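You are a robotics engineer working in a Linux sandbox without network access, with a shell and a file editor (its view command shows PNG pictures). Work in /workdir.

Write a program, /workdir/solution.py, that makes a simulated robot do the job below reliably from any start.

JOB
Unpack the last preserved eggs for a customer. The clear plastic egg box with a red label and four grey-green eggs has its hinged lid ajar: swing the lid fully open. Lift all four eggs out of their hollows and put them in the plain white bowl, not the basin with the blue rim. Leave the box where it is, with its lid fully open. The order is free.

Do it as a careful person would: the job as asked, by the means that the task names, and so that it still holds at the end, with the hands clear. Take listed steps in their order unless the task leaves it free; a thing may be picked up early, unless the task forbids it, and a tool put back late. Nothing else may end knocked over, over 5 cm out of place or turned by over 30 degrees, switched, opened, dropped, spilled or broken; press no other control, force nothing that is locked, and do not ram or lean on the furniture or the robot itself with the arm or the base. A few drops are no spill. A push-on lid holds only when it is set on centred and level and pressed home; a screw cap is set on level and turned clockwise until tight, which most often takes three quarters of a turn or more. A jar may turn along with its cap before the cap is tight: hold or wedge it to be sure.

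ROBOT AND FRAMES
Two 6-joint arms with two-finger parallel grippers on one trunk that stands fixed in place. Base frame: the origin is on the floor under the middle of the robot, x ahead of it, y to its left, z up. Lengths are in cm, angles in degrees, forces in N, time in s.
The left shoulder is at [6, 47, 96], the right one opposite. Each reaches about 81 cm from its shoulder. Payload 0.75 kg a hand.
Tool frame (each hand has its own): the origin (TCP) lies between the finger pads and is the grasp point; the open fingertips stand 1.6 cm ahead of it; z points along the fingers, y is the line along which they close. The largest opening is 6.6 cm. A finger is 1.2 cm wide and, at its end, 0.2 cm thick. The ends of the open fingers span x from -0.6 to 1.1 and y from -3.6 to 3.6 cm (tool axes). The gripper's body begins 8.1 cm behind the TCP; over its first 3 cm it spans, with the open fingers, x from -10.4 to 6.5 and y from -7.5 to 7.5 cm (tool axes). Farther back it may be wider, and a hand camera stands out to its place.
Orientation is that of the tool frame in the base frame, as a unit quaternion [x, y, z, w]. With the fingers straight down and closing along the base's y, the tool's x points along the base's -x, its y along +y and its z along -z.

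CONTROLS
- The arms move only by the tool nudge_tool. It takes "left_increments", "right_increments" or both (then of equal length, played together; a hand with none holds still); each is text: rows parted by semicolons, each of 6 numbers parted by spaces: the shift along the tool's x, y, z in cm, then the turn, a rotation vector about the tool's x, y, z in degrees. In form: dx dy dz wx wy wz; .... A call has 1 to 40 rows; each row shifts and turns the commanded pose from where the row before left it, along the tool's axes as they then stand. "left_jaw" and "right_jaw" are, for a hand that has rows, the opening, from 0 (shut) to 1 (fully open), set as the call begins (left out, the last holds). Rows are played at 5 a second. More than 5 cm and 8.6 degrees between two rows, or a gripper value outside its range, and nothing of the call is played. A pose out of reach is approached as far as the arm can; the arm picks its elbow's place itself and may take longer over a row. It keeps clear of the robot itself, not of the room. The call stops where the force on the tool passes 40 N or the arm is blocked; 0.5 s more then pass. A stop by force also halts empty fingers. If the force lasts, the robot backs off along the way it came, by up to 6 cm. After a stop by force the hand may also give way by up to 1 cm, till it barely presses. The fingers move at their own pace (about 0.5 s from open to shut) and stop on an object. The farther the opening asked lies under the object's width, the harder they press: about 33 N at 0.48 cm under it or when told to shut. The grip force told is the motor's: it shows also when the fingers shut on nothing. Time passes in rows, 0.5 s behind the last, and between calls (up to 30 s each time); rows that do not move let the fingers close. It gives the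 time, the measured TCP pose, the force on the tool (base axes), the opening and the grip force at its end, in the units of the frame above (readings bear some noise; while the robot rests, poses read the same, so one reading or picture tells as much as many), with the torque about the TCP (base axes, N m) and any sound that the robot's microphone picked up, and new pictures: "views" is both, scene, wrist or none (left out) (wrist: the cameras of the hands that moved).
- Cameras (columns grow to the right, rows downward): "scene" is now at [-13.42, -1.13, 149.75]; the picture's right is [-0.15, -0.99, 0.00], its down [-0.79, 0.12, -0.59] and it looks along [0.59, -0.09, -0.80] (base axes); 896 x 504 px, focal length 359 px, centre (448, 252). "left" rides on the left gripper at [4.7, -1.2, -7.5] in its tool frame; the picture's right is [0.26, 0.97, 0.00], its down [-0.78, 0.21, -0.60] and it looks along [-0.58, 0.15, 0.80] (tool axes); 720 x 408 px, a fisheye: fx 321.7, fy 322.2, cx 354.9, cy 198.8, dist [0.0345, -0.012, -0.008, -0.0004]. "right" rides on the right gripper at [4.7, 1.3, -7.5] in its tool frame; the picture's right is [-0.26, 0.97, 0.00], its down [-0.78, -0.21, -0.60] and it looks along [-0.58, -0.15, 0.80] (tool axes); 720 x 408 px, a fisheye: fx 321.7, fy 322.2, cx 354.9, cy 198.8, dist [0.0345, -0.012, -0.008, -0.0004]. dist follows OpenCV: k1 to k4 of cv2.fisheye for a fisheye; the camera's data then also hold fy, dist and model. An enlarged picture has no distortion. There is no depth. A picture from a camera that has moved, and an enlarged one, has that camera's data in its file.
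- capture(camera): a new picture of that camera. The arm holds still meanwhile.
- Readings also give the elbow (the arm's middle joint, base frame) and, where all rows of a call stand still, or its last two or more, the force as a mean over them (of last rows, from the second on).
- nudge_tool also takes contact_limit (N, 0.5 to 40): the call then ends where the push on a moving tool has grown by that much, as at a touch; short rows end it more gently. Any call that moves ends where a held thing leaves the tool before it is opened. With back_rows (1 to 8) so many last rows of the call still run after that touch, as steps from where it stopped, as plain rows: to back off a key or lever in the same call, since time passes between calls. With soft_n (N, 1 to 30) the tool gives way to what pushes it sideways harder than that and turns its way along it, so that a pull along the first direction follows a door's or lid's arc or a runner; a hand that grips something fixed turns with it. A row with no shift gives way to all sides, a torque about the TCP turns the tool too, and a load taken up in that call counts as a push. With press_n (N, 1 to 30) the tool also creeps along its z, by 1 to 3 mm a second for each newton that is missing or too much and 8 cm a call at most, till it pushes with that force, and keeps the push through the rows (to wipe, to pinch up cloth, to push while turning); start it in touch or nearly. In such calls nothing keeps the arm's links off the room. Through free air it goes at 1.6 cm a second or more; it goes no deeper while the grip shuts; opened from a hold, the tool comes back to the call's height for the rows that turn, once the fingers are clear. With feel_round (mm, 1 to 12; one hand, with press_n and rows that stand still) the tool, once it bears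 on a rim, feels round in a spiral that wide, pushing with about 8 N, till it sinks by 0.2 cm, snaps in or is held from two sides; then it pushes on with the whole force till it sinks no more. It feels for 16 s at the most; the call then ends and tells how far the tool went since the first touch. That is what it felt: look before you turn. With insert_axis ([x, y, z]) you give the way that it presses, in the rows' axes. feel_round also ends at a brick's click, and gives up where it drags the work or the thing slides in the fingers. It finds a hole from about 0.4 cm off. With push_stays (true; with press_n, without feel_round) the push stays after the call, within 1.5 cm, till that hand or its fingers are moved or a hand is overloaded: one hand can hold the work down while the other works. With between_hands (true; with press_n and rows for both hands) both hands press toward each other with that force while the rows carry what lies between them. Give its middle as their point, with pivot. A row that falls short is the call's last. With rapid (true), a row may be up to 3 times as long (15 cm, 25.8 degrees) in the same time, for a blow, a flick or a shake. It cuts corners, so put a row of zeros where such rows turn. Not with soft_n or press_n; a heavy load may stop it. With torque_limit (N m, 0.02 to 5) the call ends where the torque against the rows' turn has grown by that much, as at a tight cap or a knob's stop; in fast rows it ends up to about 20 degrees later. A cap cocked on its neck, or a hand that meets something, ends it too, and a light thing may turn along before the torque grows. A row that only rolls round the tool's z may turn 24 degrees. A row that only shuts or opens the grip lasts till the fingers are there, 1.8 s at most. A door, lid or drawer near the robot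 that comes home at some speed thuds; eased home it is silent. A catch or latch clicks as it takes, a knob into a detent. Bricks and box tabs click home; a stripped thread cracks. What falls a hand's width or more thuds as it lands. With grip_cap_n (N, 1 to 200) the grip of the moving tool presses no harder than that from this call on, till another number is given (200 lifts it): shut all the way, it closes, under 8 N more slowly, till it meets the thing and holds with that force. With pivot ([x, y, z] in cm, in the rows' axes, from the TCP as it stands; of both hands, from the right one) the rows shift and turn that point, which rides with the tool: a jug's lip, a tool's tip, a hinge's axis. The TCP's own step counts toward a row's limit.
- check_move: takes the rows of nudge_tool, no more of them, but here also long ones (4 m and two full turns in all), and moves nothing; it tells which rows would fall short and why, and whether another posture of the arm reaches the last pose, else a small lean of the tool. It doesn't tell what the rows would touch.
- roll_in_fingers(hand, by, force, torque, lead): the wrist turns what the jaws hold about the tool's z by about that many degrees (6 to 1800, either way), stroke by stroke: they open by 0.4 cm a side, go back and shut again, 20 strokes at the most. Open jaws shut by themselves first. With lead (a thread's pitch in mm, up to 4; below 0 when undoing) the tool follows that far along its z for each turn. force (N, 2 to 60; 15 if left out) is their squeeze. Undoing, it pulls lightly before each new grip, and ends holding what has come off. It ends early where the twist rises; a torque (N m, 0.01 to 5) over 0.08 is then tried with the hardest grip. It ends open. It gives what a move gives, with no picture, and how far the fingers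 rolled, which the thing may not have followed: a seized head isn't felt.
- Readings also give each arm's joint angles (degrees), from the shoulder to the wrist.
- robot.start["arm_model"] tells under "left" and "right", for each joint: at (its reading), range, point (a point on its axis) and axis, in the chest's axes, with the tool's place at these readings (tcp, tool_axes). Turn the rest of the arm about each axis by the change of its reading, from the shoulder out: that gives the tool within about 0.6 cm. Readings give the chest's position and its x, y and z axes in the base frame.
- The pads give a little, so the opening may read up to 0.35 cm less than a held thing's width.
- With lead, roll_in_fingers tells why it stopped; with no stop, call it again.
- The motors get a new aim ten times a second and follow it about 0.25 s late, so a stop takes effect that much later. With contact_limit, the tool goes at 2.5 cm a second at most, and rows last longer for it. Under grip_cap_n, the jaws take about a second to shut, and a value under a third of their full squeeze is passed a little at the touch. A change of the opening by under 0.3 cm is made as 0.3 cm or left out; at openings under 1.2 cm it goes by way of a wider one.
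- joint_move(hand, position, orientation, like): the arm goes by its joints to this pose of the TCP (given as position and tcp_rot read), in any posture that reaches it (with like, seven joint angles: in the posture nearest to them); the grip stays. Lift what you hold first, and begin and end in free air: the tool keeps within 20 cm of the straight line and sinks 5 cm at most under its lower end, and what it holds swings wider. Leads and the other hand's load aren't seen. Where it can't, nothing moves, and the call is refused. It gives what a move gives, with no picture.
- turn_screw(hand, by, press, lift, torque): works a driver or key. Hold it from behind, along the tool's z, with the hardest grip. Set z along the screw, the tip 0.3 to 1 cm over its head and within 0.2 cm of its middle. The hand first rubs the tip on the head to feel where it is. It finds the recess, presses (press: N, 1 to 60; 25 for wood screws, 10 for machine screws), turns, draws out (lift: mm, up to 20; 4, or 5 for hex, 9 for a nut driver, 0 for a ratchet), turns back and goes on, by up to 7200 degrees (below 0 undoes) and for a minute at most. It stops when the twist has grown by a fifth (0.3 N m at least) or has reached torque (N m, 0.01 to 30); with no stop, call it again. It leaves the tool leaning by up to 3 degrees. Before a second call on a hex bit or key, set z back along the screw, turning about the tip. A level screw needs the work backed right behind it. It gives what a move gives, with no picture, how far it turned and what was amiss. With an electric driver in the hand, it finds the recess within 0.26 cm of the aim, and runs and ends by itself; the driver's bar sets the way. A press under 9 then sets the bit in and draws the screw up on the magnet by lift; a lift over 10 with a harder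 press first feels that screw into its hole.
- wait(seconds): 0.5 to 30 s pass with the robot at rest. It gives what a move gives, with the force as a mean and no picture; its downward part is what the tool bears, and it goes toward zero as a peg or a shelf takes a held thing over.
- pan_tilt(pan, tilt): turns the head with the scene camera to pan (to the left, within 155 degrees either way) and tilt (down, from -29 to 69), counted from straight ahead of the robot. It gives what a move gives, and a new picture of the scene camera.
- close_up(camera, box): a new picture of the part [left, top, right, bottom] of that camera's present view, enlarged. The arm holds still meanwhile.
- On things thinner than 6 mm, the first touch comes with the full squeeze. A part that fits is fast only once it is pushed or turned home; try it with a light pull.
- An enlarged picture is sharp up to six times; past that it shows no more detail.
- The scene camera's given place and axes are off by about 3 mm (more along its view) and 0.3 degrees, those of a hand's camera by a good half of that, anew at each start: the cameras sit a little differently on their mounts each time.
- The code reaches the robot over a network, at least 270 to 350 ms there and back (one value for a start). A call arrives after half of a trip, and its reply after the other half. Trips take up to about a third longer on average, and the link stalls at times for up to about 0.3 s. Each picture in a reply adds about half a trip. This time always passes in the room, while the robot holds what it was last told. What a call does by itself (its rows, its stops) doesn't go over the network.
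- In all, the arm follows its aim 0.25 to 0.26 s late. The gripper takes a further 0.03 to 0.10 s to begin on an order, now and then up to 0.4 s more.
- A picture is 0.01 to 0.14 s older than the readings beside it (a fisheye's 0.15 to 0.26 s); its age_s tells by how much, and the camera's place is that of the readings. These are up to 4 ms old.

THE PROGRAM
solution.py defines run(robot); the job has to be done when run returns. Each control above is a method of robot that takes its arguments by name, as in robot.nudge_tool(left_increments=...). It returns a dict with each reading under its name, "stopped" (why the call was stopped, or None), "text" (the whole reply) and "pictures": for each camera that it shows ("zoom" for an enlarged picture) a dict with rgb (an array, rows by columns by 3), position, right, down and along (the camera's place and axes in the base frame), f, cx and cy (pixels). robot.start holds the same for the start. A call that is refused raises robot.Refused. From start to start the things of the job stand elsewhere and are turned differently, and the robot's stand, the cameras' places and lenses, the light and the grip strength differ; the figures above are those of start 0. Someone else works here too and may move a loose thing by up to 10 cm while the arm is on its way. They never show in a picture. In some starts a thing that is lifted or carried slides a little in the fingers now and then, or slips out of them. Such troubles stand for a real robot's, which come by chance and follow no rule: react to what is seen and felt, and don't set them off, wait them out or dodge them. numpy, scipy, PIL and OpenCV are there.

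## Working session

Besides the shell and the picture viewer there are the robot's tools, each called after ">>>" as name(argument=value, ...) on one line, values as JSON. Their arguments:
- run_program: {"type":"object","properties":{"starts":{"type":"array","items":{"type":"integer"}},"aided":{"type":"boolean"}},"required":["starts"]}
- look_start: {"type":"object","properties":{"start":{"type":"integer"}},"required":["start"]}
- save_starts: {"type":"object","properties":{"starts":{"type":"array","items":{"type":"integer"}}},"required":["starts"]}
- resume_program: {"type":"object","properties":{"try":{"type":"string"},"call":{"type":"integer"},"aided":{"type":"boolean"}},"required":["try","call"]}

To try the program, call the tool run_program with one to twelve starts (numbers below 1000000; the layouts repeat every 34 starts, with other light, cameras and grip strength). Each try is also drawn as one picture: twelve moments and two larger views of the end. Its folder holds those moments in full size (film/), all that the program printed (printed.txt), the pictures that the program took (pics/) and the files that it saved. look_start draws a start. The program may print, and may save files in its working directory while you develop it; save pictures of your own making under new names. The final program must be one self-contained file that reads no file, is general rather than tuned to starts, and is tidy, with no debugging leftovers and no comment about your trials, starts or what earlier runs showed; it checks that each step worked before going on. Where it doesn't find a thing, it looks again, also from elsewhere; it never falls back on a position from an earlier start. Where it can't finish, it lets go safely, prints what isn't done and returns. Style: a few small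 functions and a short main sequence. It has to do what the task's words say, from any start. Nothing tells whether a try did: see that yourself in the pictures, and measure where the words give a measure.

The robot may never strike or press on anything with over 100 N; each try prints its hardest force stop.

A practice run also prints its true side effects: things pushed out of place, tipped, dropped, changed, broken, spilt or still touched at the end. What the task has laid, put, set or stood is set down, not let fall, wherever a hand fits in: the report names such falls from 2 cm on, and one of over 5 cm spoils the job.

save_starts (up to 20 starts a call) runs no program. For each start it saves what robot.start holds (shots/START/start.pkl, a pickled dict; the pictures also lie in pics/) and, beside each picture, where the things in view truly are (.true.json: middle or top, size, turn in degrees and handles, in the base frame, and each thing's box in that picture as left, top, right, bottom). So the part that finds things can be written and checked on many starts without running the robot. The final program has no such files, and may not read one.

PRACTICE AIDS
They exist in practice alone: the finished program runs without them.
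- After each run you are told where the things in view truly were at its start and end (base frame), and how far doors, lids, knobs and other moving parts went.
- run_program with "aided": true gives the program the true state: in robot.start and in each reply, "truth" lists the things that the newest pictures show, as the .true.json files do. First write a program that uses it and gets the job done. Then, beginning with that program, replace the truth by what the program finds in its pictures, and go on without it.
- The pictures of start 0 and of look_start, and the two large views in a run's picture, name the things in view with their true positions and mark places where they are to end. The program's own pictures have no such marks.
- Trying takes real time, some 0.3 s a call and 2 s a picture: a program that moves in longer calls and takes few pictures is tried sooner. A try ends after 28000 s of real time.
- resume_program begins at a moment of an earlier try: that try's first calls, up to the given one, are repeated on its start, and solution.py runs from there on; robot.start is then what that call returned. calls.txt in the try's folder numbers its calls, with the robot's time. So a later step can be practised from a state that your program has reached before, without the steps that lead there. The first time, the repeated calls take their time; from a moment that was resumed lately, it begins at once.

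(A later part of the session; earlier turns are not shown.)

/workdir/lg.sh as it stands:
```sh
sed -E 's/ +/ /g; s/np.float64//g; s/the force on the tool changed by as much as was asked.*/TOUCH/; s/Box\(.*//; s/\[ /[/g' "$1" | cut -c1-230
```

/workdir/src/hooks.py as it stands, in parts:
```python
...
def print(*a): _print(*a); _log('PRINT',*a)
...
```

View /workdir/runs/013_start5/film.png

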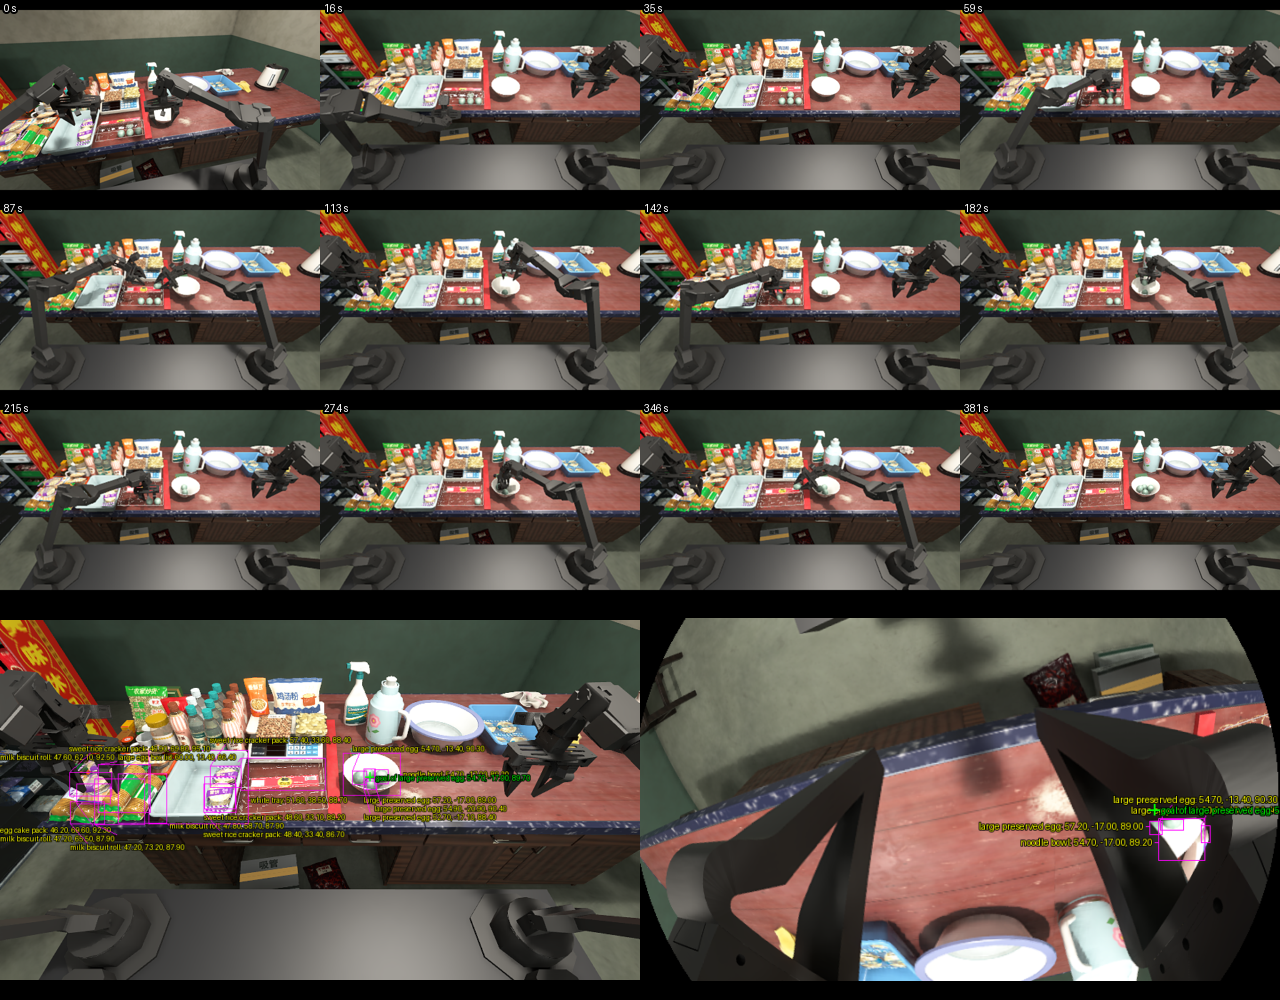

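>>> run_program(starts=[8,9,10,11,12,13,14,15], aided=true)

```text
start 8: the program ran to its end; ended at 461 s after 233 calls; force stops 0; side effects: none; picture: runs/014_start8/film.png
truly, at the start (base frame, cm): large egg box lid middle [44.8, 16.9, 92.2], turned to 23.6 degrees (shut 0.0, open 170.0); large preserved egg middle [40.6, 16.9, 87.5], turned -91.0 degrees; noodle bowl middle [42.0, -10.3, 89.2], turned 97.0 degrees; large preserved egg middle [40.7, 11.4, 87.5], turned 90.0 degrees; large preserved egg middle [40.7, 6.1, 87.5], turned -90.0 degrees; large preserved egg middle [46.4, 11.4, 87.5], turned 90.0 degrees; sweet rice cracker pack middle [43.6, 38.1, 89.2], turned -88.0 degrees; large egg box middle [43.5, 16.9, 86.4], turned -90.0 degrees; sweet rice cracker pack middle [43.4, 38.3, 86.7], turned -92.0 degrees; white tray middle [46.6, 43.5, 88.7], turned -89.0 degrees; sweet rice cracker pack middle [52.4, 38.6, 88.4], turned -86.0 degrees; sweet rice cracker pack middle [53.4, 38.6, 86.2], turned -89.0 degrees; bottle cap middle [66.5, 37.4, 105.3], turned -78.0 degrees; bottle cap middle [66.3, 44.1, 105.3], turned -112.0 degrees; milk tea bottle middle [66.5, 37.4, 95.4], turned -78.0 degrees; one key middle [64.7, 16.4, 89.6], slid to -0.0 (shut 0.0, open 0.2)
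truly, at the end (base frame, cm): large egg box lid middle [55.0, 13.0, 87.1], turned to 170.0 degrees (shut 0.0, open 170.0); large preserved egg middle [39.2, -11.1, 89.4], turned -140.0 degrees; noodle bowl middle [42.0, -10.3, 89.2], turned 97.0 degrees; large preserved egg middle [43.2, -13.5, 90.1], turned -66.0 degrees; large preserved egg middle [40.3, -6.7, 90.5], turned 121.0 degrees; large preserved egg middle [43.5, -9.2, 88.1], turned 30.0 degrees; sweet rice cracker pack middle [43.6, 38.0, 89.1], turned -88.0 degrees; sweet rice cracker pack middle [43.4, 38.3, 86.7], turned -92.0 degrees; white tray middle [46.6, 43.5, 88.7], turned -89.0 degrees; milk biscuit roll middle [42.6, 67.1, 92.5], turned -90.0 degrees; milk biscuit roll middle [42.8, 63.7, 87.9], turned -90.0 degrees; sweet rice cracker pack middle [52.4, 38.6, 88.4], turned -86.0 degrees; sweet rice cracker pack middle [41.9, 74.7, 95.1], turned -168.0 degrees; sweet rice cracker pack middle [53.4, 38.6, 86.2], turned -89.0 degrees; egg cake pack middle [41.2, 74.6, 92.3], turned -88.0 degrees; milk biscuit roll middle [42.2, 70.5, 87.9], turned -90.0 degrees
truly, parts that move: large egg box lid turns from 0 (shut) to 170 (open) degrees: 23.6 at the start, 23.6 to 170 on the way, 170 at the end; one key slides from 0 (shut) to 2 (open) mm: -0 at the start, -0 to -0 on the way, -0 at the end; cash drawer slides from 0 (shut) to 330 (open) mm: 0 at the start, 0 to 0 on the way, 0 at the end; two key slides from 0 (shut) to 2 (open) mm: -0 at the start, -0 to -0 on the way, -0 at the end; three key slides from 0 (shut) to 2 (open) mm: -0 at the start, -0 to -0 on the way, -0 at the end; four key slides from 0 (shut) to 2 (open) mm: -0 at the start, -0 to -0 on the way, -0 at the end; five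 key slides from 0 (shut) to 2 (open) mm: -0 at the start, -0 to -0 on the way, -0 at the end; seven key slides from 0 (shut) to 2 (open) mm: -0 at the start, -0 to -0 on the way, -0 at the end
Setback: the fingers did not get round the egg
Setback: the egg has slipped from the left hand

start 9: the program ran to its end; ended at 464 s after 233 calls; force stops 0; side effects: none; picture: runs/014_start9/film.png
truly, at the start (base frame, cm): large egg box lid middle [39.8, 11.9, 92.2], turned to 23.6 degrees (shut 0.0, open 170.0); large preserved egg middle [35.6, 11.9, 87.5], turned -91.0 degrees; noodle bowl middle [41.0, -26.1, 89.2], turned -158.0 degrees; large preserved egg middle [35.7, 6.4, 87.5], turned 90.0 degrees; large preserved egg middle [35.7, 1.1, 87.5], turned -90.0 degrees; large preserved egg middle [41.4, 6.4, 87.5], turned 90.0 degrees; large egg box middle [38.5, 11.9, 86.4], turned -90.0 degrees; sweet rice cracker pack middle [38.6, 33.1, 89.2], turned -88.0 degrees; sweet rice cracker pack middle [38.4, 33.3, 86.7], turned -92.0 degrees; sweet rice cracker pack middle [47.4, 33.6, 88.4], turned -86.0 degrees; white tray middle [41.6, 38.5, 88.7], turned -89.0 degrees; reset key middle [59.6, 2.0, 89.6], slid to -0.0 (shut 0.0, open 0.2); one key middle [59.7, 11.4, 89.6], slid to -0.0 (shut 0.0, open 0.2); two key middle [59.7, 9.0, 89.6], slid to -0.0 (shut 0.0, open 0.2); bottle cap middle [61.5, 32.4, 105.3], turned -78.0 degrees; add key middle [59.6, 4.3, 89.6], slid to -0.0 (shut 0.0, open 0.2)
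truly, at the end (base frame, cm): large egg box lid middle [50.8, 12.2, 86.4], turned to 170.0 degrees (shut 0.0, open 170.0); large preserved egg middle [40.8, -28.9, 89.2], turned -98.0 degrees; noodle bowl middle [41.0, -26.1, 89.2], turned -158.0 degrees; large preserved egg middle [37.4, -25.5, 90.0], turned 0.0 degrees; large preserved egg middle [44.9, -26.5, 90.4], turned -92.0 degrees; large preserved egg middle [41.5, -24.2, 88.2], turned 5.0 degrees; milk biscuit roll middle [37.6, 62.1, 92.5], turned -90.0 degrees; sweet rice cracker pack middle [38.6, 33.1, 89.2], turned -88.0 degrees; white tray middle [41.6, 38.5, 88.7], turned -89.0 degrees; milk biscuit roll middle [37.8, 58.7, 87.9], turned -90.0 degrees; sweet rice cracker pack middle [38.4, 33.3, 86.7], turned -92.0 degrees; sweet rice cracker pack middle [36.9, 69.7, 95.1], turned -168.0 degrees; egg cake pack middle [36.2, 69.6, 92.3], turned -88.0 degrees; milk biscuit roll middle [37.2, 65.5, 87.9], turned -90.0 degrees; sweet rice cracker pack middle [47.4, 33.6, 88.4], turned -86.0 degrees; bottle cap middle [61.3, 39.1, 105.3], turned -112.0 degrees
truly, parts that move: large egg box lid turns from 0 (shut) to 170 (open) degrees: 23.6 at the start, 23.6 to 170 on the way, 170 at the end; reset key slides from 0 (shut) to 2 (open) mm: -0 at the start, -0 to -0 on the way, -0 at the end; one key slides from 0 (shut) to 2 (open) mm: -0 at the start, -0 to -0 on the way, -0 at the end; two key slides from 0 (shut) to 2 (open) mm: -0 at the start, -0 to -0 on the way, -0 at the end; add key slides from 0 (shut) to 2 (open) mm: -0 at the start, -0 to -0 on the way, -0 at the end; cash drawer slides from 0 (shut) to 330 (open) mm: 0 at the start, 0 to 0 on the way, 0 at the end; three key slides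 from 0 (shut) to 2 (open) mm: -0 at the start, -0 to -0 on the way, -0 at the end; four key slides from 0 (shut) to 2 (open) mm: -0 at the start, -0 to -0 on the way, -0 at the end
Setback: the fingers did not get round the egg
Setback: the fingers did not get round the egg

start 10: the program ran to its end; ended at 484 s after 258 calls; force stops 0; side effects: large egg box was pushed out of place; picture: runs/014_start10/film.png
truly, at the start (base frame, cm): large egg box lid middle [49.8, 21.9, 92.2], turned to 23.6 degrees (shut 0.0, open 170.0); large preserved egg middle [45.6, 21.9, 87.5], turned -91.0 degrees; noodle bowl middle [49.8, -19.3, 89.2], turned -83.0 degrees; large preserved egg middle [45.7, 16.5, 87.5], turned 90.0 degrees; large preserved egg middle [45.7, 11.1, 87.5], turned -90.0 degrees; large preserved egg middle [51.4, 16.5, 87.5], turned 90.0 degrees; large egg box middle [48.5, 21.9, 86.4], turned -90.0 degrees; sweet rice cracker pack middle [48.6, 43.1, 89.2], turned -88.0 degrees; sweet rice cracker pack middle [48.4, 43.3, 86.7], turned -92.0 degrees; white tray middle [51.6, 48.5, 88.7], turned -89.0 degrees; sweet rice cracker pack middle [57.4, 43.6, 88.4], turned -86.0 degrees
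truly, at the end (base frame, cm): large egg box lid middle [60.0, 21.8, 90.5], turned to 170.0 degrees (shut 0.0, open 170.0); large preserved egg middle [46.8, -19.7, 89.4], turned -97.0 degrees; noodle bowl middle [49.6, -19.1, 89.2], turned -84.0 degrees; large preserved egg middle [44.0, 16.7, 89.5], turned 87.0 degrees; large preserved egg middle [43.6, 11.3, 87.9], turned -92.0 degrees; large preserved egg middle [51.2, -18.4, 88.1], turned 26.0 degrees; sweet rice cracker pack middle [48.5, 43.1, 89.1], turned -88.0 degrees; sweet rice cracker pack middle [48.3, 43.4, 86.7], turned -92.0 degrees; white tray middle [51.6, 48.5, 88.7], turned -89.0 degrees; large egg box middle [47.0, 22.5, 89.9], turned -93.0 degrees; sweet rice cracker pack middle [57.4, 43.6, 88.4], turned -86.0 degrees; milk biscuit roll middle [47.6, 72.1, 92.5], turned -90.0 degrees; milk biscuit roll middle [47.8, 68.7, 87.9], turned -90.0 degrees; sweet rice cracker pack middle [58.4, 43.6, 86.2], turned -89.0 degrees
truly, parts that move: large egg box lid turns from 0 (shut) to 170 (open) degrees: 23.6 at the start, 23.6 to 170 on the way, 170 at the end; cash drawer slides from 0 (shut) to 330 (open) mm: 0 at the start, 0 to 0 on the way, 0 at the end; one key slides from 0 (shut) to 2 (open) mm: -0 at the start, -0 to -0 on the way, -0 at the end; two key slides from 0 (shut) to 2 (open) mm: -0 at the start, -0 to -0 on the way, -0 at the end; three key slides from 0 (shut) to 2 (open) mm: -0 at the start, -0 to -0 on the way, -0 at the end; four key slides from 0 (shut) to 2 (open) mm: -0 at the start, -0 to -0 on the way, -0 at the end; five key slides from 0 (shut) to 2 (open) mm: -0 at the start, -0 to -0 on the way, -0 at the end; seven key slides from 0 (shut) to 2 (open) mm: -0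 at the start, -0 to -0 on the way, -0 at the end
Setback: the egg box is not to be seen
Setback: the egg box is not to be seen
Setback: the egg box is not to be seen
Setback: the egg box is not to be seen
Setback: the egg box is not to be seen
Setback: the egg box is not to be seen
Setback: the egg box is not to be seen
Setback: the egg box is not to be seen
Setback: the egg box is not to be seen
Setback: the egg box is not to be seen
Setback: the egg box is not to be seen
Setback: the egg box is not to be seen
Setback: the egg box is not to be seen
Setback: the egg box is not to be seen
Setback: the egg box is not to be seen
Setback: the egg box is not to be seen
Setback: the egg box is not to be seen
Setback: the egg box is not to be seen
Setback: the egg box is not to be seen
Setback: the egg box is not to be seen
Setback: the egg box is not to be seen
Not done: only 2 of the 4 eggs are in the bowl.

start 11: the program ran to its end; ended at 404 s after 212 calls; force stops 0; side effects: none; picture: runs/014_start11/film.png
truly, at the start (base frame, cm): large egg box lid middle [49.8, 16.9, 92.2], turned to 23.6 degrees (shut 0.0, open 170.0); large preserved egg middle [45.6, 16.9, 87.5], turned -91.0 degrees; noodle bowl middle [55.4, -21.0, 89.2], turned 171.0 degrees; large preserved egg middle [45.7, 11.5, 87.5], turned 90.0 degrees; large preserved egg middle [45.7, 6.1, 87.5], turned -90.0 degrees; large preserved egg middle [51.4, 11.5, 87.5], turned 90.0 degrees; large egg box middle [48.5, 16.9, 86.4], turned -90.0 degrees; sweet rice cracker pack middle [48.6, 38.1, 89.2], turned -88.0 degrees; sweet rice cracker pack middle [48.4, 38.3, 86.7], turned -92.0 degrees; white tray middle [51.6, 43.5, 88.7], turned -89.0 degrees; sweet rice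 cracker pack middle [57.4, 38.6, 88.4], turned -86.0 degrees; sweet rice cracker pack middle [58.4, 38.6, 86.2], turned -89.0 degrees
truly, at the end (base frame, cm): large egg box lid middle [61.1, 17.1, 86.4], turned to 170.0 degrees (shut 0.0, open 170.0); large preserved egg middle [53.3, -23.6, 89.3], turned -124.0 degrees; noodle bowl middle [55.0, -21.3, 89.2], turned 170.0 degrees; large preserved egg middle [52.0, -19.0, 90.2], turned -30.0 degrees; large preserved egg middle [58.0, -23.6, 90.4], turned 165.0 degrees; large preserved egg middle [56.2, -19.9, 88.1], turned 44.0 degrees; sweet rice cracker pack middle [48.6, 38.1, 89.2], turned -88.0 degrees; sweet rice cracker pack middle [48.4, 38.3, 86.7], turned -92.0 degrees; white tray middle [51.6, 43.5, 88.7], turned -89.0 degrees; milk biscuit roll middle [47.6, 67.1, 92.5], turned -90.0 degrees; milk biscuit roll middle [47.8, 63.7, 87.9], turned -90.0 degrees; sweet rice cracker pack middle [46.9, 74.8, 95.1], turned -168.0 degrees; sweet rice cracker pack middle [57.4, 38.6, 88.4], turned -86.0 degrees; egg cake pack middle [46.2, 74.6, 92.3], turned -88.0 degrees; milk biscuit roll middle [47.2, 70.5, 87.9], turned -90.0 degrees; sweet rice cracker pack middle [58.4, 38.6, 86.2], turned -89.0 degrees
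truly, parts that move: large egg box lid turns from 0 (shut) to 170 (open) degrees: 23.6 at the start, 23.6 to 170 on the way, 170 at the end; cash drawer slides from 0 (shut) to 330 (open) mm: 0 at the start, 0 to 0 on the way, 0 at the end; one key slides from 0 (shut) to 2 (open) mm: -0 at the start, -0 to -0 on the way, -0 at the end; two key slides from 0 (shut) to 2 (open) mm: -0 at the start, -0 to -0 on the way, -0 at the end; three key slides from 0 (shut) to 2 (open) mm: -0 at the start, -0 to -0 on the way, -0 at the end; four key slides from 0 (shut) to 2 (open) mm: -0 at the start, -0 to -0 on the way, -0 at the end; five key slides from 0 (shut) to 2 (open) mm: -0 at the start, -0 to -0 on the way, -0 at the end; seven key slides from 0 (shut) to 2 (open) mm: -0 at the start, -0 to -0 on the way, -0 at the end
Setback: the right hand does not see the egg
Setback: the right hand does not see the egg

start 12: the program ran to its end; ended at 390 s after 200 calls; force stops 0; side effects: cracker was pushed out of place; picture: runs/014_start12/film.png
truly, at the start (base frame, cm): large egg box lid middle [44.8, 11.9, 92.2], turned to 23.6 degrees (shut 0.0, open 170.0); large preserved egg middle [40.6, 11.9, 87.5], turned -91.0 degrees; noodle bowl middle [46.1, -19.2, 89.2], turned 81.0 degrees; large preserved egg middle [40.7, 6.5, 87.5], turned 90.0 degrees; large preserved egg middle [40.7, 1.1, 87.5], turned -90.0 degrees; large preserved egg middle [46.4, 6.5, 87.5], turned 90.0 degrees; sweet rice cracker pack middle [43.6, 33.1, 89.2], turned -88.0 degrees; large egg box middle [43.5, 11.9, 86.4], turned -90.0 degrees; sweet rice cracker pack middle [43.4, 33.3, 86.7], turned -92.0 degrees; white tray middle [46.6, 38.5, 88.7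], turned -89.0 degrees; sweet rice cracker pack middle [52.4, 33.6, 88.4], turned -86.0 degrees; sweet rice cracker pack middle [53.4, 33.6, 86.2], turned -89.0 degrees; bottle cap middle [66.5, 32.4, 105.3], turned -78.0 degrees; bottle cap middle [66.3, 39.1, 105.3], turned -112.0 degrees; reset key middle [64.6, 2.0, 89.6], slid to -0.0 (shut 0.0, open 0.2); one key middle [64.6, 11.4, 89.6], slid to -0.0 (shut 0.0, open 0.2)
truly, at the end (base frame, cm): large egg box lid middle [56.7, 11.6, 86.9], turned to 170.0 degrees (shut 0.0, open 170.0); large preserved egg middle [48.4, -20.3, 88.9], turned -24.0 degrees; noodle bowl middle [46.1, -19.2, 89.2], turned 81.0 degrees; large preserved egg middle [46.9, -15.8, 90.1], turned 77.0 degrees; large preserved egg middle [44.9, -23.1, 90.7], turned -51.0 degrees; large preserved egg middle [44.1, -19.0, 88.3], turned 6.0 degrees; sweet rice cracker pack middle [40.4, 33.4, 88.1], turned -89.0 degrees; milk biscuit roll middle [42.6, 62.1, 92.5], turned -90.0 degrees; sweet rice cracker pack middle [41.4, 33.9, 86.2], turned -91.0 degrees; white tray middle [46.6, 39.0, 88.7], turned -90.0 degrees; milk biscuit roll middle [42.8, 58.7, 87.9], turned -90.0 degrees; sweet rice cracker pack middle [41.9, 69.8, 95.1], turned -168.0 degrees; egg cake pack middle [41.2, 69.6, 92.3], turned -88.0 degrees; milk biscuit roll middle [42.2, 65.5, 87.9], turned -90.0 degrees; sweet rice cracker pack middle [52.4, 33.9, 88.1], turned -87.0 degrees; sweet rice cracker pack middle [53.3, 33.9, 86.2], turned -90.0 degrees
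truly, parts that move: large egg box lid turns from 0 (shut) to 170 (open) degrees: 23.6 at the start, 23.6 to 170 on the way, 170 at the end; reset key slides from 0 (shut) to 2 (open) mm: -0 at the start, -0 to -0 on the way, -0 at the end; one key slides from 0 (shut) to 2 (open) mm: -0 at the start, -0 to -0 on the way, -0 at the end; cash drawer slides from 0 (shut) to 330 (open) mm: 0 at the start, 0 to 0 on the way, 0 at the end; two key slides from 0 (shut) to 2 (open) mm: -0 at the start, -0 to -0 on the way, -0 at the end; three key slides from 0 (shut) to 2 (open) mm: -0 at the start, -0 to -0 on the way, -0 at the end; four key slides from 0 (shut) to 2 (open) mm: -0 at the start, -0 to -0 on the way, -0 at the end; five key slides from 0 (shut) to 2 (open) mm: -0 at the start, -0 to -0 on the way, -0 at the end

start 13: the program ran to its end; ended at 480 s after 252 calls; force stops 0; side effects: cracker was pushed out of place; picture: runs/014_start13/film.png
truly, at the start (base frame, cm): large egg box lid middle [44.8, 11.9, 92.2], turned to 23.6 degrees (shut 0.0, open 170.0); large preserved egg middle [40.6, 11.9, 87.5], turned -91.0 degrees; noodle bowl middle [46.0, -22.9, 89.2], turned -27.0 degrees; large preserved egg middle [40.7, 6.5, 87.5], turned 90.0 degrees; large preserved egg middle [40.7, 1.1, 87.5], turned -90.0 degrees; large preserved egg middle [46.4, 6.5, 87.5], turned 90.0 degrees; large egg box middle [43.5, 11.9, 86.4], turned -90.0 degrees; sweet rice cracker pack middle [43.6, 33.1, 89.2], turned -88.0 degrees; sweet rice cracker pack middle [43.4, 33.3, 86.7], turned -92.0 degrees; white tray middle [46.6, 38.5, 88.7], turned -89.0 degrees; sweet rice cracker pack middle [52.4, 33.6, 88.4], turned -86.0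 degrees; sweet rice cracker pack middle [53.4, 33.6, 86.2], turned -89.0 degrees; bottle cap middle [66.5, 32.4, 105.3], turned -78.0 degrees; one key middle [64.6, 11.4, 89.6], slid to -0.0 (shut 0.0, open 0.2); two key middle [64.6, 9.1, 89.6], slid to -0.0 (shut 0.0, open 0.2); three key middle [64.6, 6.7, 89.6], slid to -0.0 (shut 0.0, open 0.2)
truly, at the end (base frame, cm): large egg box lid middle [55.5, 14.3, 86.4], turned to 170.0 degrees (shut 0.0, open 170.0); large preserved egg middle [43.6, -24.6, 89.3], turned -144.0 degrees; noodle bowl middle [45.9, -22.8, 89.2], turned -27.0 degrees; large preserved egg middle [44.1, -19.9, 89.8], turned -46.0 degrees; large preserved egg middle [47.8, -26.3, 90.6], turned 142.0 degrees; large preserved egg middle [47.8, -22.3, 88.2], turned 26.0 degrees; sweet rice cracker pack middle [40.0, 33.9, 88.1], turned -91.0 degrees; milk biscuit roll middle [42.6, 62.1, 92.5], turned -90.0 degrees; sweet rice cracker pack middle [40.9, 34.5, 86.2], turned -91.0 degrees; milk biscuit roll middle [42.8, 58.7, 87.9], turned -90.0 degrees; white tray middle [46.7, 39.3, 88.7], turned -92.0 degrees; sweet rice cracker pack middle [41.9, 69.8, 95.1], turned -168.0 degrees; egg cake pack middle [41.2, 69.6, 92.3], turned -88.0 degrees; milk biscuit roll middle [42.2, 65.5, 87.9], turned -90.0 degrees; sweet rice cracker pack middle [52.3, 34.1, 88.1], turned -89.0 degrees; sweet rice cracker pack middle [53.2, 34.1, 86.2], turned -92.0 degrees
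truly, parts that move: large egg box lid turns from 0 (shut) to 170 (open) degrees: 23.6 at the start, 23.6 to 170 on the way, 170 at the end; one key slides from 0 (shut) to 2 (open) mm: -0 at the start, -0 to -0 on the way, -0 at the end; two key slides from 0 (shut) to 2 (open) mm: -0 at the start, -0 to -0 on the way, -0 at the end; three key slides from 0 (shut) to 2 (open) mm: -0 at the start, -0 to -0 on the way, -0 at the end; cash drawer slides from 0 (shut) to 330 (open) mm: 0 at the start, 0 to 0 on the way, 0 at the end; four key slides from 0 (shut) to 2 (open) mm: -0 at the start, -0 to -0 on the way, -0 at the end; five key slides from 0 (shut) to 2 (open) mm: -0 at the start, -0 to -0 on the way, -0 at the end; seven key slides from 0 (shut) to 2 (open) mm: -0 at the start, -0 to -0 on the way, -0 at the end
Setback: the fingers did not get round the egg
Setback: the fingers did not get round the egg
Setback: the fingers did not get round the egg

start 14: the program ran to its end; ended at 377 s after 199 calls; force stops 0; side effects: none; picture: runs/014_start14/film.png
truly, at the start (base frame, cm): large egg box lid middle [49.8, 16.9, 92.2], turned to 23.6 degrees (shut 0.0, open 170.0); large preserved egg middle [45.6, 16.9, 87.5], turned -91.0 degrees; noodle bowl middle [51.3, -19.2, 89.2], turned -96.0 degrees; large preserved egg middle [45.7, 11.5, 87.5], turned 90.0 degrees; large preserved egg middle [45.7, 6.1, 87.5], turned -90.0 degrees; large preserved egg middle [51.4, 11.5, 87.5], turned 90.0 degrees; large egg box middle [48.5, 16.9, 86.4], turned -90.0 degrees; sweet rice cracker pack middle [48.6, 38.1, 89.2], turned -88.0 degrees; sweet rice cracker pack middle [48.4, 38.3, 86.7], turned -92.0 degrees; white tray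 middle [51.6, 43.5, 88.7], turned -89.0 degrees; sweet rice cracker pack middle [57.4, 38.6, 88.4], turned -86.0 degrees; sweet rice cracker pack middle [58.4, 38.6, 86.2], turned -89.0 degrees
truly, at the end (base frame, cm): large egg box lid middle [61.3, 17.4, 86.4], turned to 170.0 degrees (shut 0.0, open 170.0); large preserved egg middle [48.2, -19.0, 89.5], turned -163.0 degrees; noodle bowl middle [51.3, -19.2, 89.2], turned -96.0 degrees; large preserved egg middle [51.1, -22.6, 89.8], turned 107.0 degrees; large preserved egg middle [50.7, -15.2, 90.8], turned 99.0 degrees; large preserved egg middle [52.8, -18.5, 88.1], turned 15.0 degrees; sweet rice cracker pack middle [48.6, 38.1, 89.2], turned -88.0 degrees; sweet rice cracker pack middle [48.4, 38.3, 86.7], turned -92.0 degrees; white tray middle [51.6, 43.5, 88.7], turned -89.0 degrees; milk biscuit roll middle [47.6, 67.1, 92.5], turned -90.0 degrees; milk biscuit roll middle [47.8, 63.7, 87.9], turned -90.0 degrees; sweet rice cracker pack middle [46.9, 74.8, 95.1], turned -168.0 degrees; sweet rice cracker pack middle [57.4, 38.6, 88.4], turned -86.0 degrees; egg cake pack middle [46.2, 74.6, 92.3], turned -88.0 degrees; milk biscuit roll middle [47.2, 70.5, 87.9], turned -90.0 degrees; sweet rice cracker pack middle [58.4, 38.6, 86.2], turned -89.0 degrees
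truly, parts that move: large egg box lid turns from 0 (shut) to 170 (open) degrees: 23.6 at the start, 23.6 to 170 on the way, 170 at the end; one key slides from 0 (shut) to 2 (open) mm: -0 at the start, -0 to -0 on the way, -0 at the end; cash drawer slides from 0 (shut) to 330 (open) mm: 0 at the start, 0 to 0 on the way, 0 at the end; two key slides from 0 (shut) to 2 (open) mm: -0 at the start, -0 to -0 on the way, -0 at the end; three key slides from 0 (shut) to 2 (open) mm: -0 at the start, -0 to -0 on the way, -0 at the end; four key slides from 0 (shut) to 2 (open) mm: -0 at the start, -0 to -0 on the way, -0 at the end; five key slides from 0 (shut) to 2 (open) mm: -0 at the start, -0 to -0 on the way, -0 at the end; seven key slides from 0 (shut) to 2 (open) mm: -0 at the start, -0 to -0 on the way, -0 at the end

start 15: the program ran to its end; ended at 482 s after 254 calls; force stops 3, the hardest at 40 N; side effects: none; picture: runs/014_start15/film.png
truly, at the start (base frame, cm): large egg box lid middle [44.8, 16.9, 92.2], turned to 23.6 degrees (shut 0.0, open 170.0); large preserved egg middle [40.6, 16.9, 87.5], turned -91.0 degrees; noodle bowl middle [42.9, -21.6, 89.2], turned 83.0 degrees; large preserved egg middle [40.7, 11.4, 87.5], turned 90.0 degrees; large preserved egg middle [40.7, 6.1, 87.5], turned -90.0 degrees; large preserved egg middle [46.4, 11.4, 87.5], turned 90.0 degrees; sweet rice cracker pack middle [43.6, 38.1, 89.2], turned -88.0 degrees; large egg box middle [43.5, 16.9, 86.4], turned -90.0 degrees; sweet rice cracker pack middle [43.4, 38.3, 86.7], turned -92.0 degrees; white tray middle [46.6, 43.5, 88.7], turned -89.0 degrees; sweet rice cracker pack middle [52.4, 38.6, 88.4], turned -86.0 degrees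; sweet rice cracker pack middle [53.4, 38.6, 86.2], turned -89.0 degrees; bottle cap middle [66.5, 37.4, 105.3], turned -78.0 degrees; bottle cap middle [66.3, 44.1, 105.3], turned -112.0 degrees; milk tea bottle middle [66.5, 37.4, 95.4], turned -78.0 degrees; one key middle [64.7, 16.4, 89.6], slid to -0.0 (shut 0.0, open 0.2)
truly, at the end (base frame, cm): large egg box lid middle [56.7, 17.2, 86.9], turned to 170.0 degrees (shut 0.0, open 170.0); large preserved egg middle [40.2, -21.2, 89.0], turned -173.0 degrees; noodle bowl middle [42.9, -21.6, 89.2], turned 83.0 degrees; large preserved egg middle [42.5, -25.0, 90.1], turned 93.0 degrees; large preserved egg middle [43.0, -17.7, 90.5], turned 100.0 degrees; large preserved egg middle [44.8, -21.4, 88.1], turned 97.0 degrees; sweet rice cracker pack middle [43.6, 38.1, 89.2], turned -88.0 degrees; sweet rice cracker pack middle [43.4, 38.3, 86.7], turned -92.0 degrees; white tray middle [46.6, 43.5, 88.7], turned -89.0 degrees; milk biscuit roll middle [42.6, 67.1, 92.5], turned -90.0 degrees; milk biscuit roll middle [42.8, 63.7, 87.9], turned -90.0 degrees; sweet rice cracker pack middle [52.4, 38.6, 88.4], turned -86.0 degrees; sweet rice cracker pack middle [41.9, 74.7, 95.1], turned -168.0 degrees; sweet rice cracker pack middle [53.4, 38.6, 86.2], turned -89.0 degrees; egg cake pack middle [41.2, 74.6, 92.3], turned -88.0 degrees; milk biscuit roll middle [42.2, 70.5, 87.9], turned -90.0 degrees
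truly, parts that move: large egg box lid turns from 0 (shut) to 170 (open) degrees: 23.6 at the start, 23.6 to 170 on the way, 170 at the end; one key slides from 0 (shut) to 2 (open) mm: -0 at the start, -0 to -0 on the way, -0 at the end; cash drawer slides from 0 (shut) to 330 (open) mm: 0 at the start, 0 to 0 on the way, 0 at the end; two key slides from 0 (shut) to 2 (open) mm: -0 at the start, -0 to -0 on the way, -0 at the end; three key slides from 0 (shut) to 2 (open) mm: -0 at the start, -0 to -0 on the way, -0 at the end; four key slides from 0 (shut) to 2 (open) mm: -0 at the start, -0 to -0 on the way, -0 at the end; five key slides from 0 (shut) to 2 (open) mm: -0 at the start, -0 to -0 on the way, -0 at the end; seven key slides from 0 (shut) to 2 (open) mm: -0 at the start, -0 to -0 on the way, -0 at the end
Setback: stopped in row 1 (left hand): the force on the tool passed its limit at 40 N (the readings are from after the stop); the commanded pose is now the measured one
Setback: stopped in row 4 (left hand): the force on the tool passed its limit at 40 N (the readings are from after the stop); the commanded pose is now the measured one
Setback: stopped in row 6 (left hand): the force on the tool passed its limit at 40 N (the readings are from after the stop); the commanded pose is now the measured one
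```

```bash
cd /workdir && cat > sm.py <<'EOF'
import sys,re
# compact per-run summary: box track + events
for d in sys.argv[1:]:
    out=[];last=None
    for l in open(d+'/log.txt'):
        m=re.match(r'\s+TRUTH lid \[\(([\d.]+), \[([-\d.]+), ([-\d.]+)\]\)\]',l)
        if m:
            v='%s@%s,%s'%m.groups()
            if v!=last: out.append(v)
            last=v
        elif l.startswith('pick'): out.append('P')
        elif l.startswith('open_lid'): out.append('LID')
        elif l.startswith('stray'): out.append('STRAY')
        elif l.startswith('lay_in'): out.append('L')
        elif l.startswith('PRINT'):
            v='<'+l[6:].replace('Setback: ','')[:34].strip()+'>'
            if not out or out[-1]!=v: out.append(v)
    print(d.split('/')[1],' '.join(out))
EOF
python sm.py runs/013_* runs/014_start{8,9,10,11,12,13,14,15}; for s in 12 15; do bash lg.sh runs/014_start$s/log.txt | cut -c1-130 | grep -v "egg #" | sed -n 9,24p; done
```

```text
013_start1 23.6@49.9,21.9 LID 170.0@49.8,21.9 P L 170.0@49.6,22.1 P L 170.0@49.4,22.8 P L 170.0@49.3,22.7 P L 170.0@49.6,22.8
013_start5 23.6@54.9,11.9 LID 23.7@54.9,11.9 170.0@54.8,11.9 P L 170.0@54.7,12.4 P L 170.0@54.6,12.5 P L P L 170.0@53.4,12.9
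014_start8 23.6@49.9,16.9 LID 170.0@49.8,16.9 P <the fingers did not get round the> 170.0@50.0,16.6 P L 161.7@51.1,16.8 P L 170.0@49.2,16.8 P <the egg has slipped from the left> 170.0@47.9,16.6 P L 170.0@48.0,16.1 P L 170.0@48.3,13.4
014_start9 23.6@44.9,11.9 LID 170.0@44.9,11.9 P <the fingers did not get round the> 170.0@45.0,11.6 P L 162.4@45.7,11.8 P <the fingers did not get round the> 163.4@45.4,12.5 P L 170.0@44.4,12.2 P L 170.0@44.1,12.2 P L 170.0@44.2,12.3
014_start10 23.6@54.9,21.9 LID 170.0@55.0,21.7 P L 170.0@53.9,21.4 <the egg box is not to be seen> P L 170.0@53.3,21.9 <the egg box is not to be seen> <Not done: only 2 of the 4 eggs are>
014_start11 23.6@54.9,16.9 LID 170.0@54.8,16.9 P L 170.0@54.7,17.1 P L 170.0@54.5,17.2 P <the right hand does not see the eg> L 170.0@54.3,17.2 P <the right hand does not see the eg> L 170.0@54.5,17.1
014_start12 23.6@49.9,11.9 LID 170.0@50.0,11.7 P L 170.0@49.6,13.4 P L 170.0@49.2,13.5 P L 170.0@49.2,11.9 P L 170.0@50.0,11.6
014_start13 23.6@49.9,11.9 LID 170.0@49.7,11.9 P L 162.8@50.0,12.2 P <the fingers did not get round the> 163.1@49.9,12.8 P <the fingers did not get round the> 164.2@49.7,13.4 P <the fingers did not get round the> 163.6@49.9,13.7 P L 170.0@48.8,14.2 P L 170.0@48.6,14.6 P L 170.0@48.9,14.6
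014_start14 23.6@54.9,16.9 LID 170.0@54.8,16.9 P L P L 170.0@54.6,17.1 P L 170.0@54.7,17.1 P L 170.0@54.7,17.4
014_start15 23.6@49.9,16.9 LID 170.0@49.7,16.9 P L 170.0@50.0,16.7 P <stopped in row 1 (left hand): the> P L 170.0@49.7,16.9 P L 170.0@50.0,16.7 P <stopped in row 4 (left hand): the> 170.0@49.8,17.0 P <stopped in row 6 (left hand): the> 170.0@49.9,16.8 P L 170.0@50.0,17.2
open_lid 
 #6 16s l [31.54 17.73 91.24] F [-2 0 5] w 0.0 25.3 
 TRUTH lid [(23.6, [49.9, 11.9])] box [([43.5, 11.9, 86.4], -90.0, 0)] bowl [([46.1, -19.2, 89.2], 0)] eggs [[40.6, 11.9, 87.5], [
 box #7 [50.19 12.03 0.27 23.8 ] 0.56
 box #7 [50.65 12.02 -0.05 21.53] 0.56
 #9 20s l [38.37 18.08 90.9 ] F [-7 11 4] w 0.0 24.8 
 TRUTH lid [(23.6, [49.9, 11.9])] box [([43.5, 11.9, 86.4], -90.0, 0)] bowl [([46.1, -19.2, 89.2], 0)] eggs [[40.6, 11.9, 87.5], [
 #11 28s l [57.26 17.79 88.66] F [-1 -1 9] w 0.0 25.5 
 #12 30s l [46.81 18.05 101.54] F [1 0 -9] w 0.0 25.0 
 #13 34s l [26.32 45.08 113.84] F [8 -2 5] w 0.0 24.9 
 TRUTH lid [(170.0, [50.0, 11.7])] box [] bowl [([46.1, -19.2, 89.2], 0)] eggs [[40.7, 11.7, 87.5], [40.8, 6.3, 87.5], [40.8, 0.9,
 bowl #14 [46.57 -19.08 93.5 ] 0.97
 TRUTH lid [(170.0, [50.0, 11.7])] box [] bowl [([46.1, -19.2, 89.2], 0)] eggs [[40.7, 11.7, 87.5], [40.8, 6.3, 87.5], [40.8, 0.9,
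 box #15 [50.45 11.72 -1.03 24.7 ] 0.50
 box #15 [50.14 11.94 0.1 174.47] 0.55
 box #16 [50.24 11.85 0. 170.62] 0.69
open_lid 
 #6 16s l [32.14 23.21 90.86] F [-3 3 5] w 0.0 25.4 
 TRUTH lid [(23.6, [49.9, 16.9])] box [([43.5, 16.9, 86.4], -90.0, 0)] bowl [([42.9, -21.6, 89.2], 0)] eggs [[40.6, 16.9, 87.5], [
 box #7 [51.03 17.08 -0.01 23.48] 0.51
 box #7 [51.02 17.15 -0.03 22.2 ] 0.52
 #9 20s l [38.99 23.43 90.72] F [-8 8 4] w 0.0 25.8 
 TRUTH lid [(23.6, [49.9, 16.9])] box [([43.5, 16.9, 86.4], -90.0, 0)] bowl [([42.9, -21.6, 89.2], 0)] eggs [[40.6, 16.9, 87.5], [
 #11 28s l [57.93 23.12 88.17] F [2 -2 7] w 0.0 25.4 
 #12 30s l [47.4 23.4 101.63] F [0 1 -8] w 0.0 26.0 
 #13 33s l [26.22 45.12 113.58] F [3 -3 -4] w 0.0 26.0 
 TRUTH lid [(170.0, [49.7, 16.9])] box [] bowl [([42.9, -21.6, 89.2], 0)] eggs [[40.4, 16.8, 87.5], [40.6, 11.3, 87.5], [40.6, 5.9
 bowl #14 [43.64 -21.4 93.5 ] 0.95
 TRUTH lid [(170.0, [49.7, 16.9])] box [] bowl [([42.9, -21.6, 89.2], 0)] eggs [[40.4, 16.8, 87.5], [40.6, 11.3, 87.5], [40.6, 5.9
 box #15 [50.61 16.73 -0.87 22.75] 0.45
 box #15 [50.44 17.13 0.84 172.84] 0.53
 box #16 [50.42 17.18 0.86 170.3 ] 0.68
```

```bash
cd /workdir && ls runs/014_start12/pics | head -20; ls runs/014_start12/film; sed -n 1,30p m.py
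```

```text
000_left.json
000_left.png
000_right.json
000_right.png
000_scene.json
000_scene.png
004_scene.json
004_scene.png
005_scene.json
005_scene.png
006_zoom.json
006_zoom.png
009_scene.json
009_scene.png
010_left.json
010_left.png
012_scene.json
012_scene.png
018_scene.json
018_scene.png
00_0s.png
01_16s.png
02_37s.png
03_62s.png
04_99s.png
05_121s.png
06_163s.png
07_207s.png
08_259s.png
09_300s.png
10_386s.png
11_390s.png
import cv2,numpy as np,sys
# m.py out cols width files...
out,cols,w=sys.argv[1],int(sys.argv[2]),int(sys.argv[3]); ims=[]
for f in sys.argv[4:]:
    crop=None
    if '@' in f: f,c=f.split('@'); crop=[int(x) for x in c.split(',')]
    im=cv2.imread(f)
    if crop: im=im[crop[1]:crop[3],crop[0]:crop[2]]
    im=cv2.resize(im,(w,int(im.shape[0]*w/im.shape[1])),interpolation=cv2.INTER_AREA if w<im.shape[1] else cv2.INTER_CUBIC)
    cv2.putText(im,'/'.join(f.split('/')[-3:]).replace('/pics','').replace('.png','').replace('start','s'),(3,14),0,.45,(0,255,255),1); ims.append(im)
h=max(i.shape[0] for i in ims); ims=[cv2.copyMakeBorder(i,0,h-i.shape[0],0,0,0) for i in ims]
while len(ims)%cols: ims.append(np.zeros_like(ims[0]))
cv2.imwrite(out,np.vstack([np.hstack(ims[i:i+cols]) for i in range(0,len(ims),cols)]),[1,90])
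```

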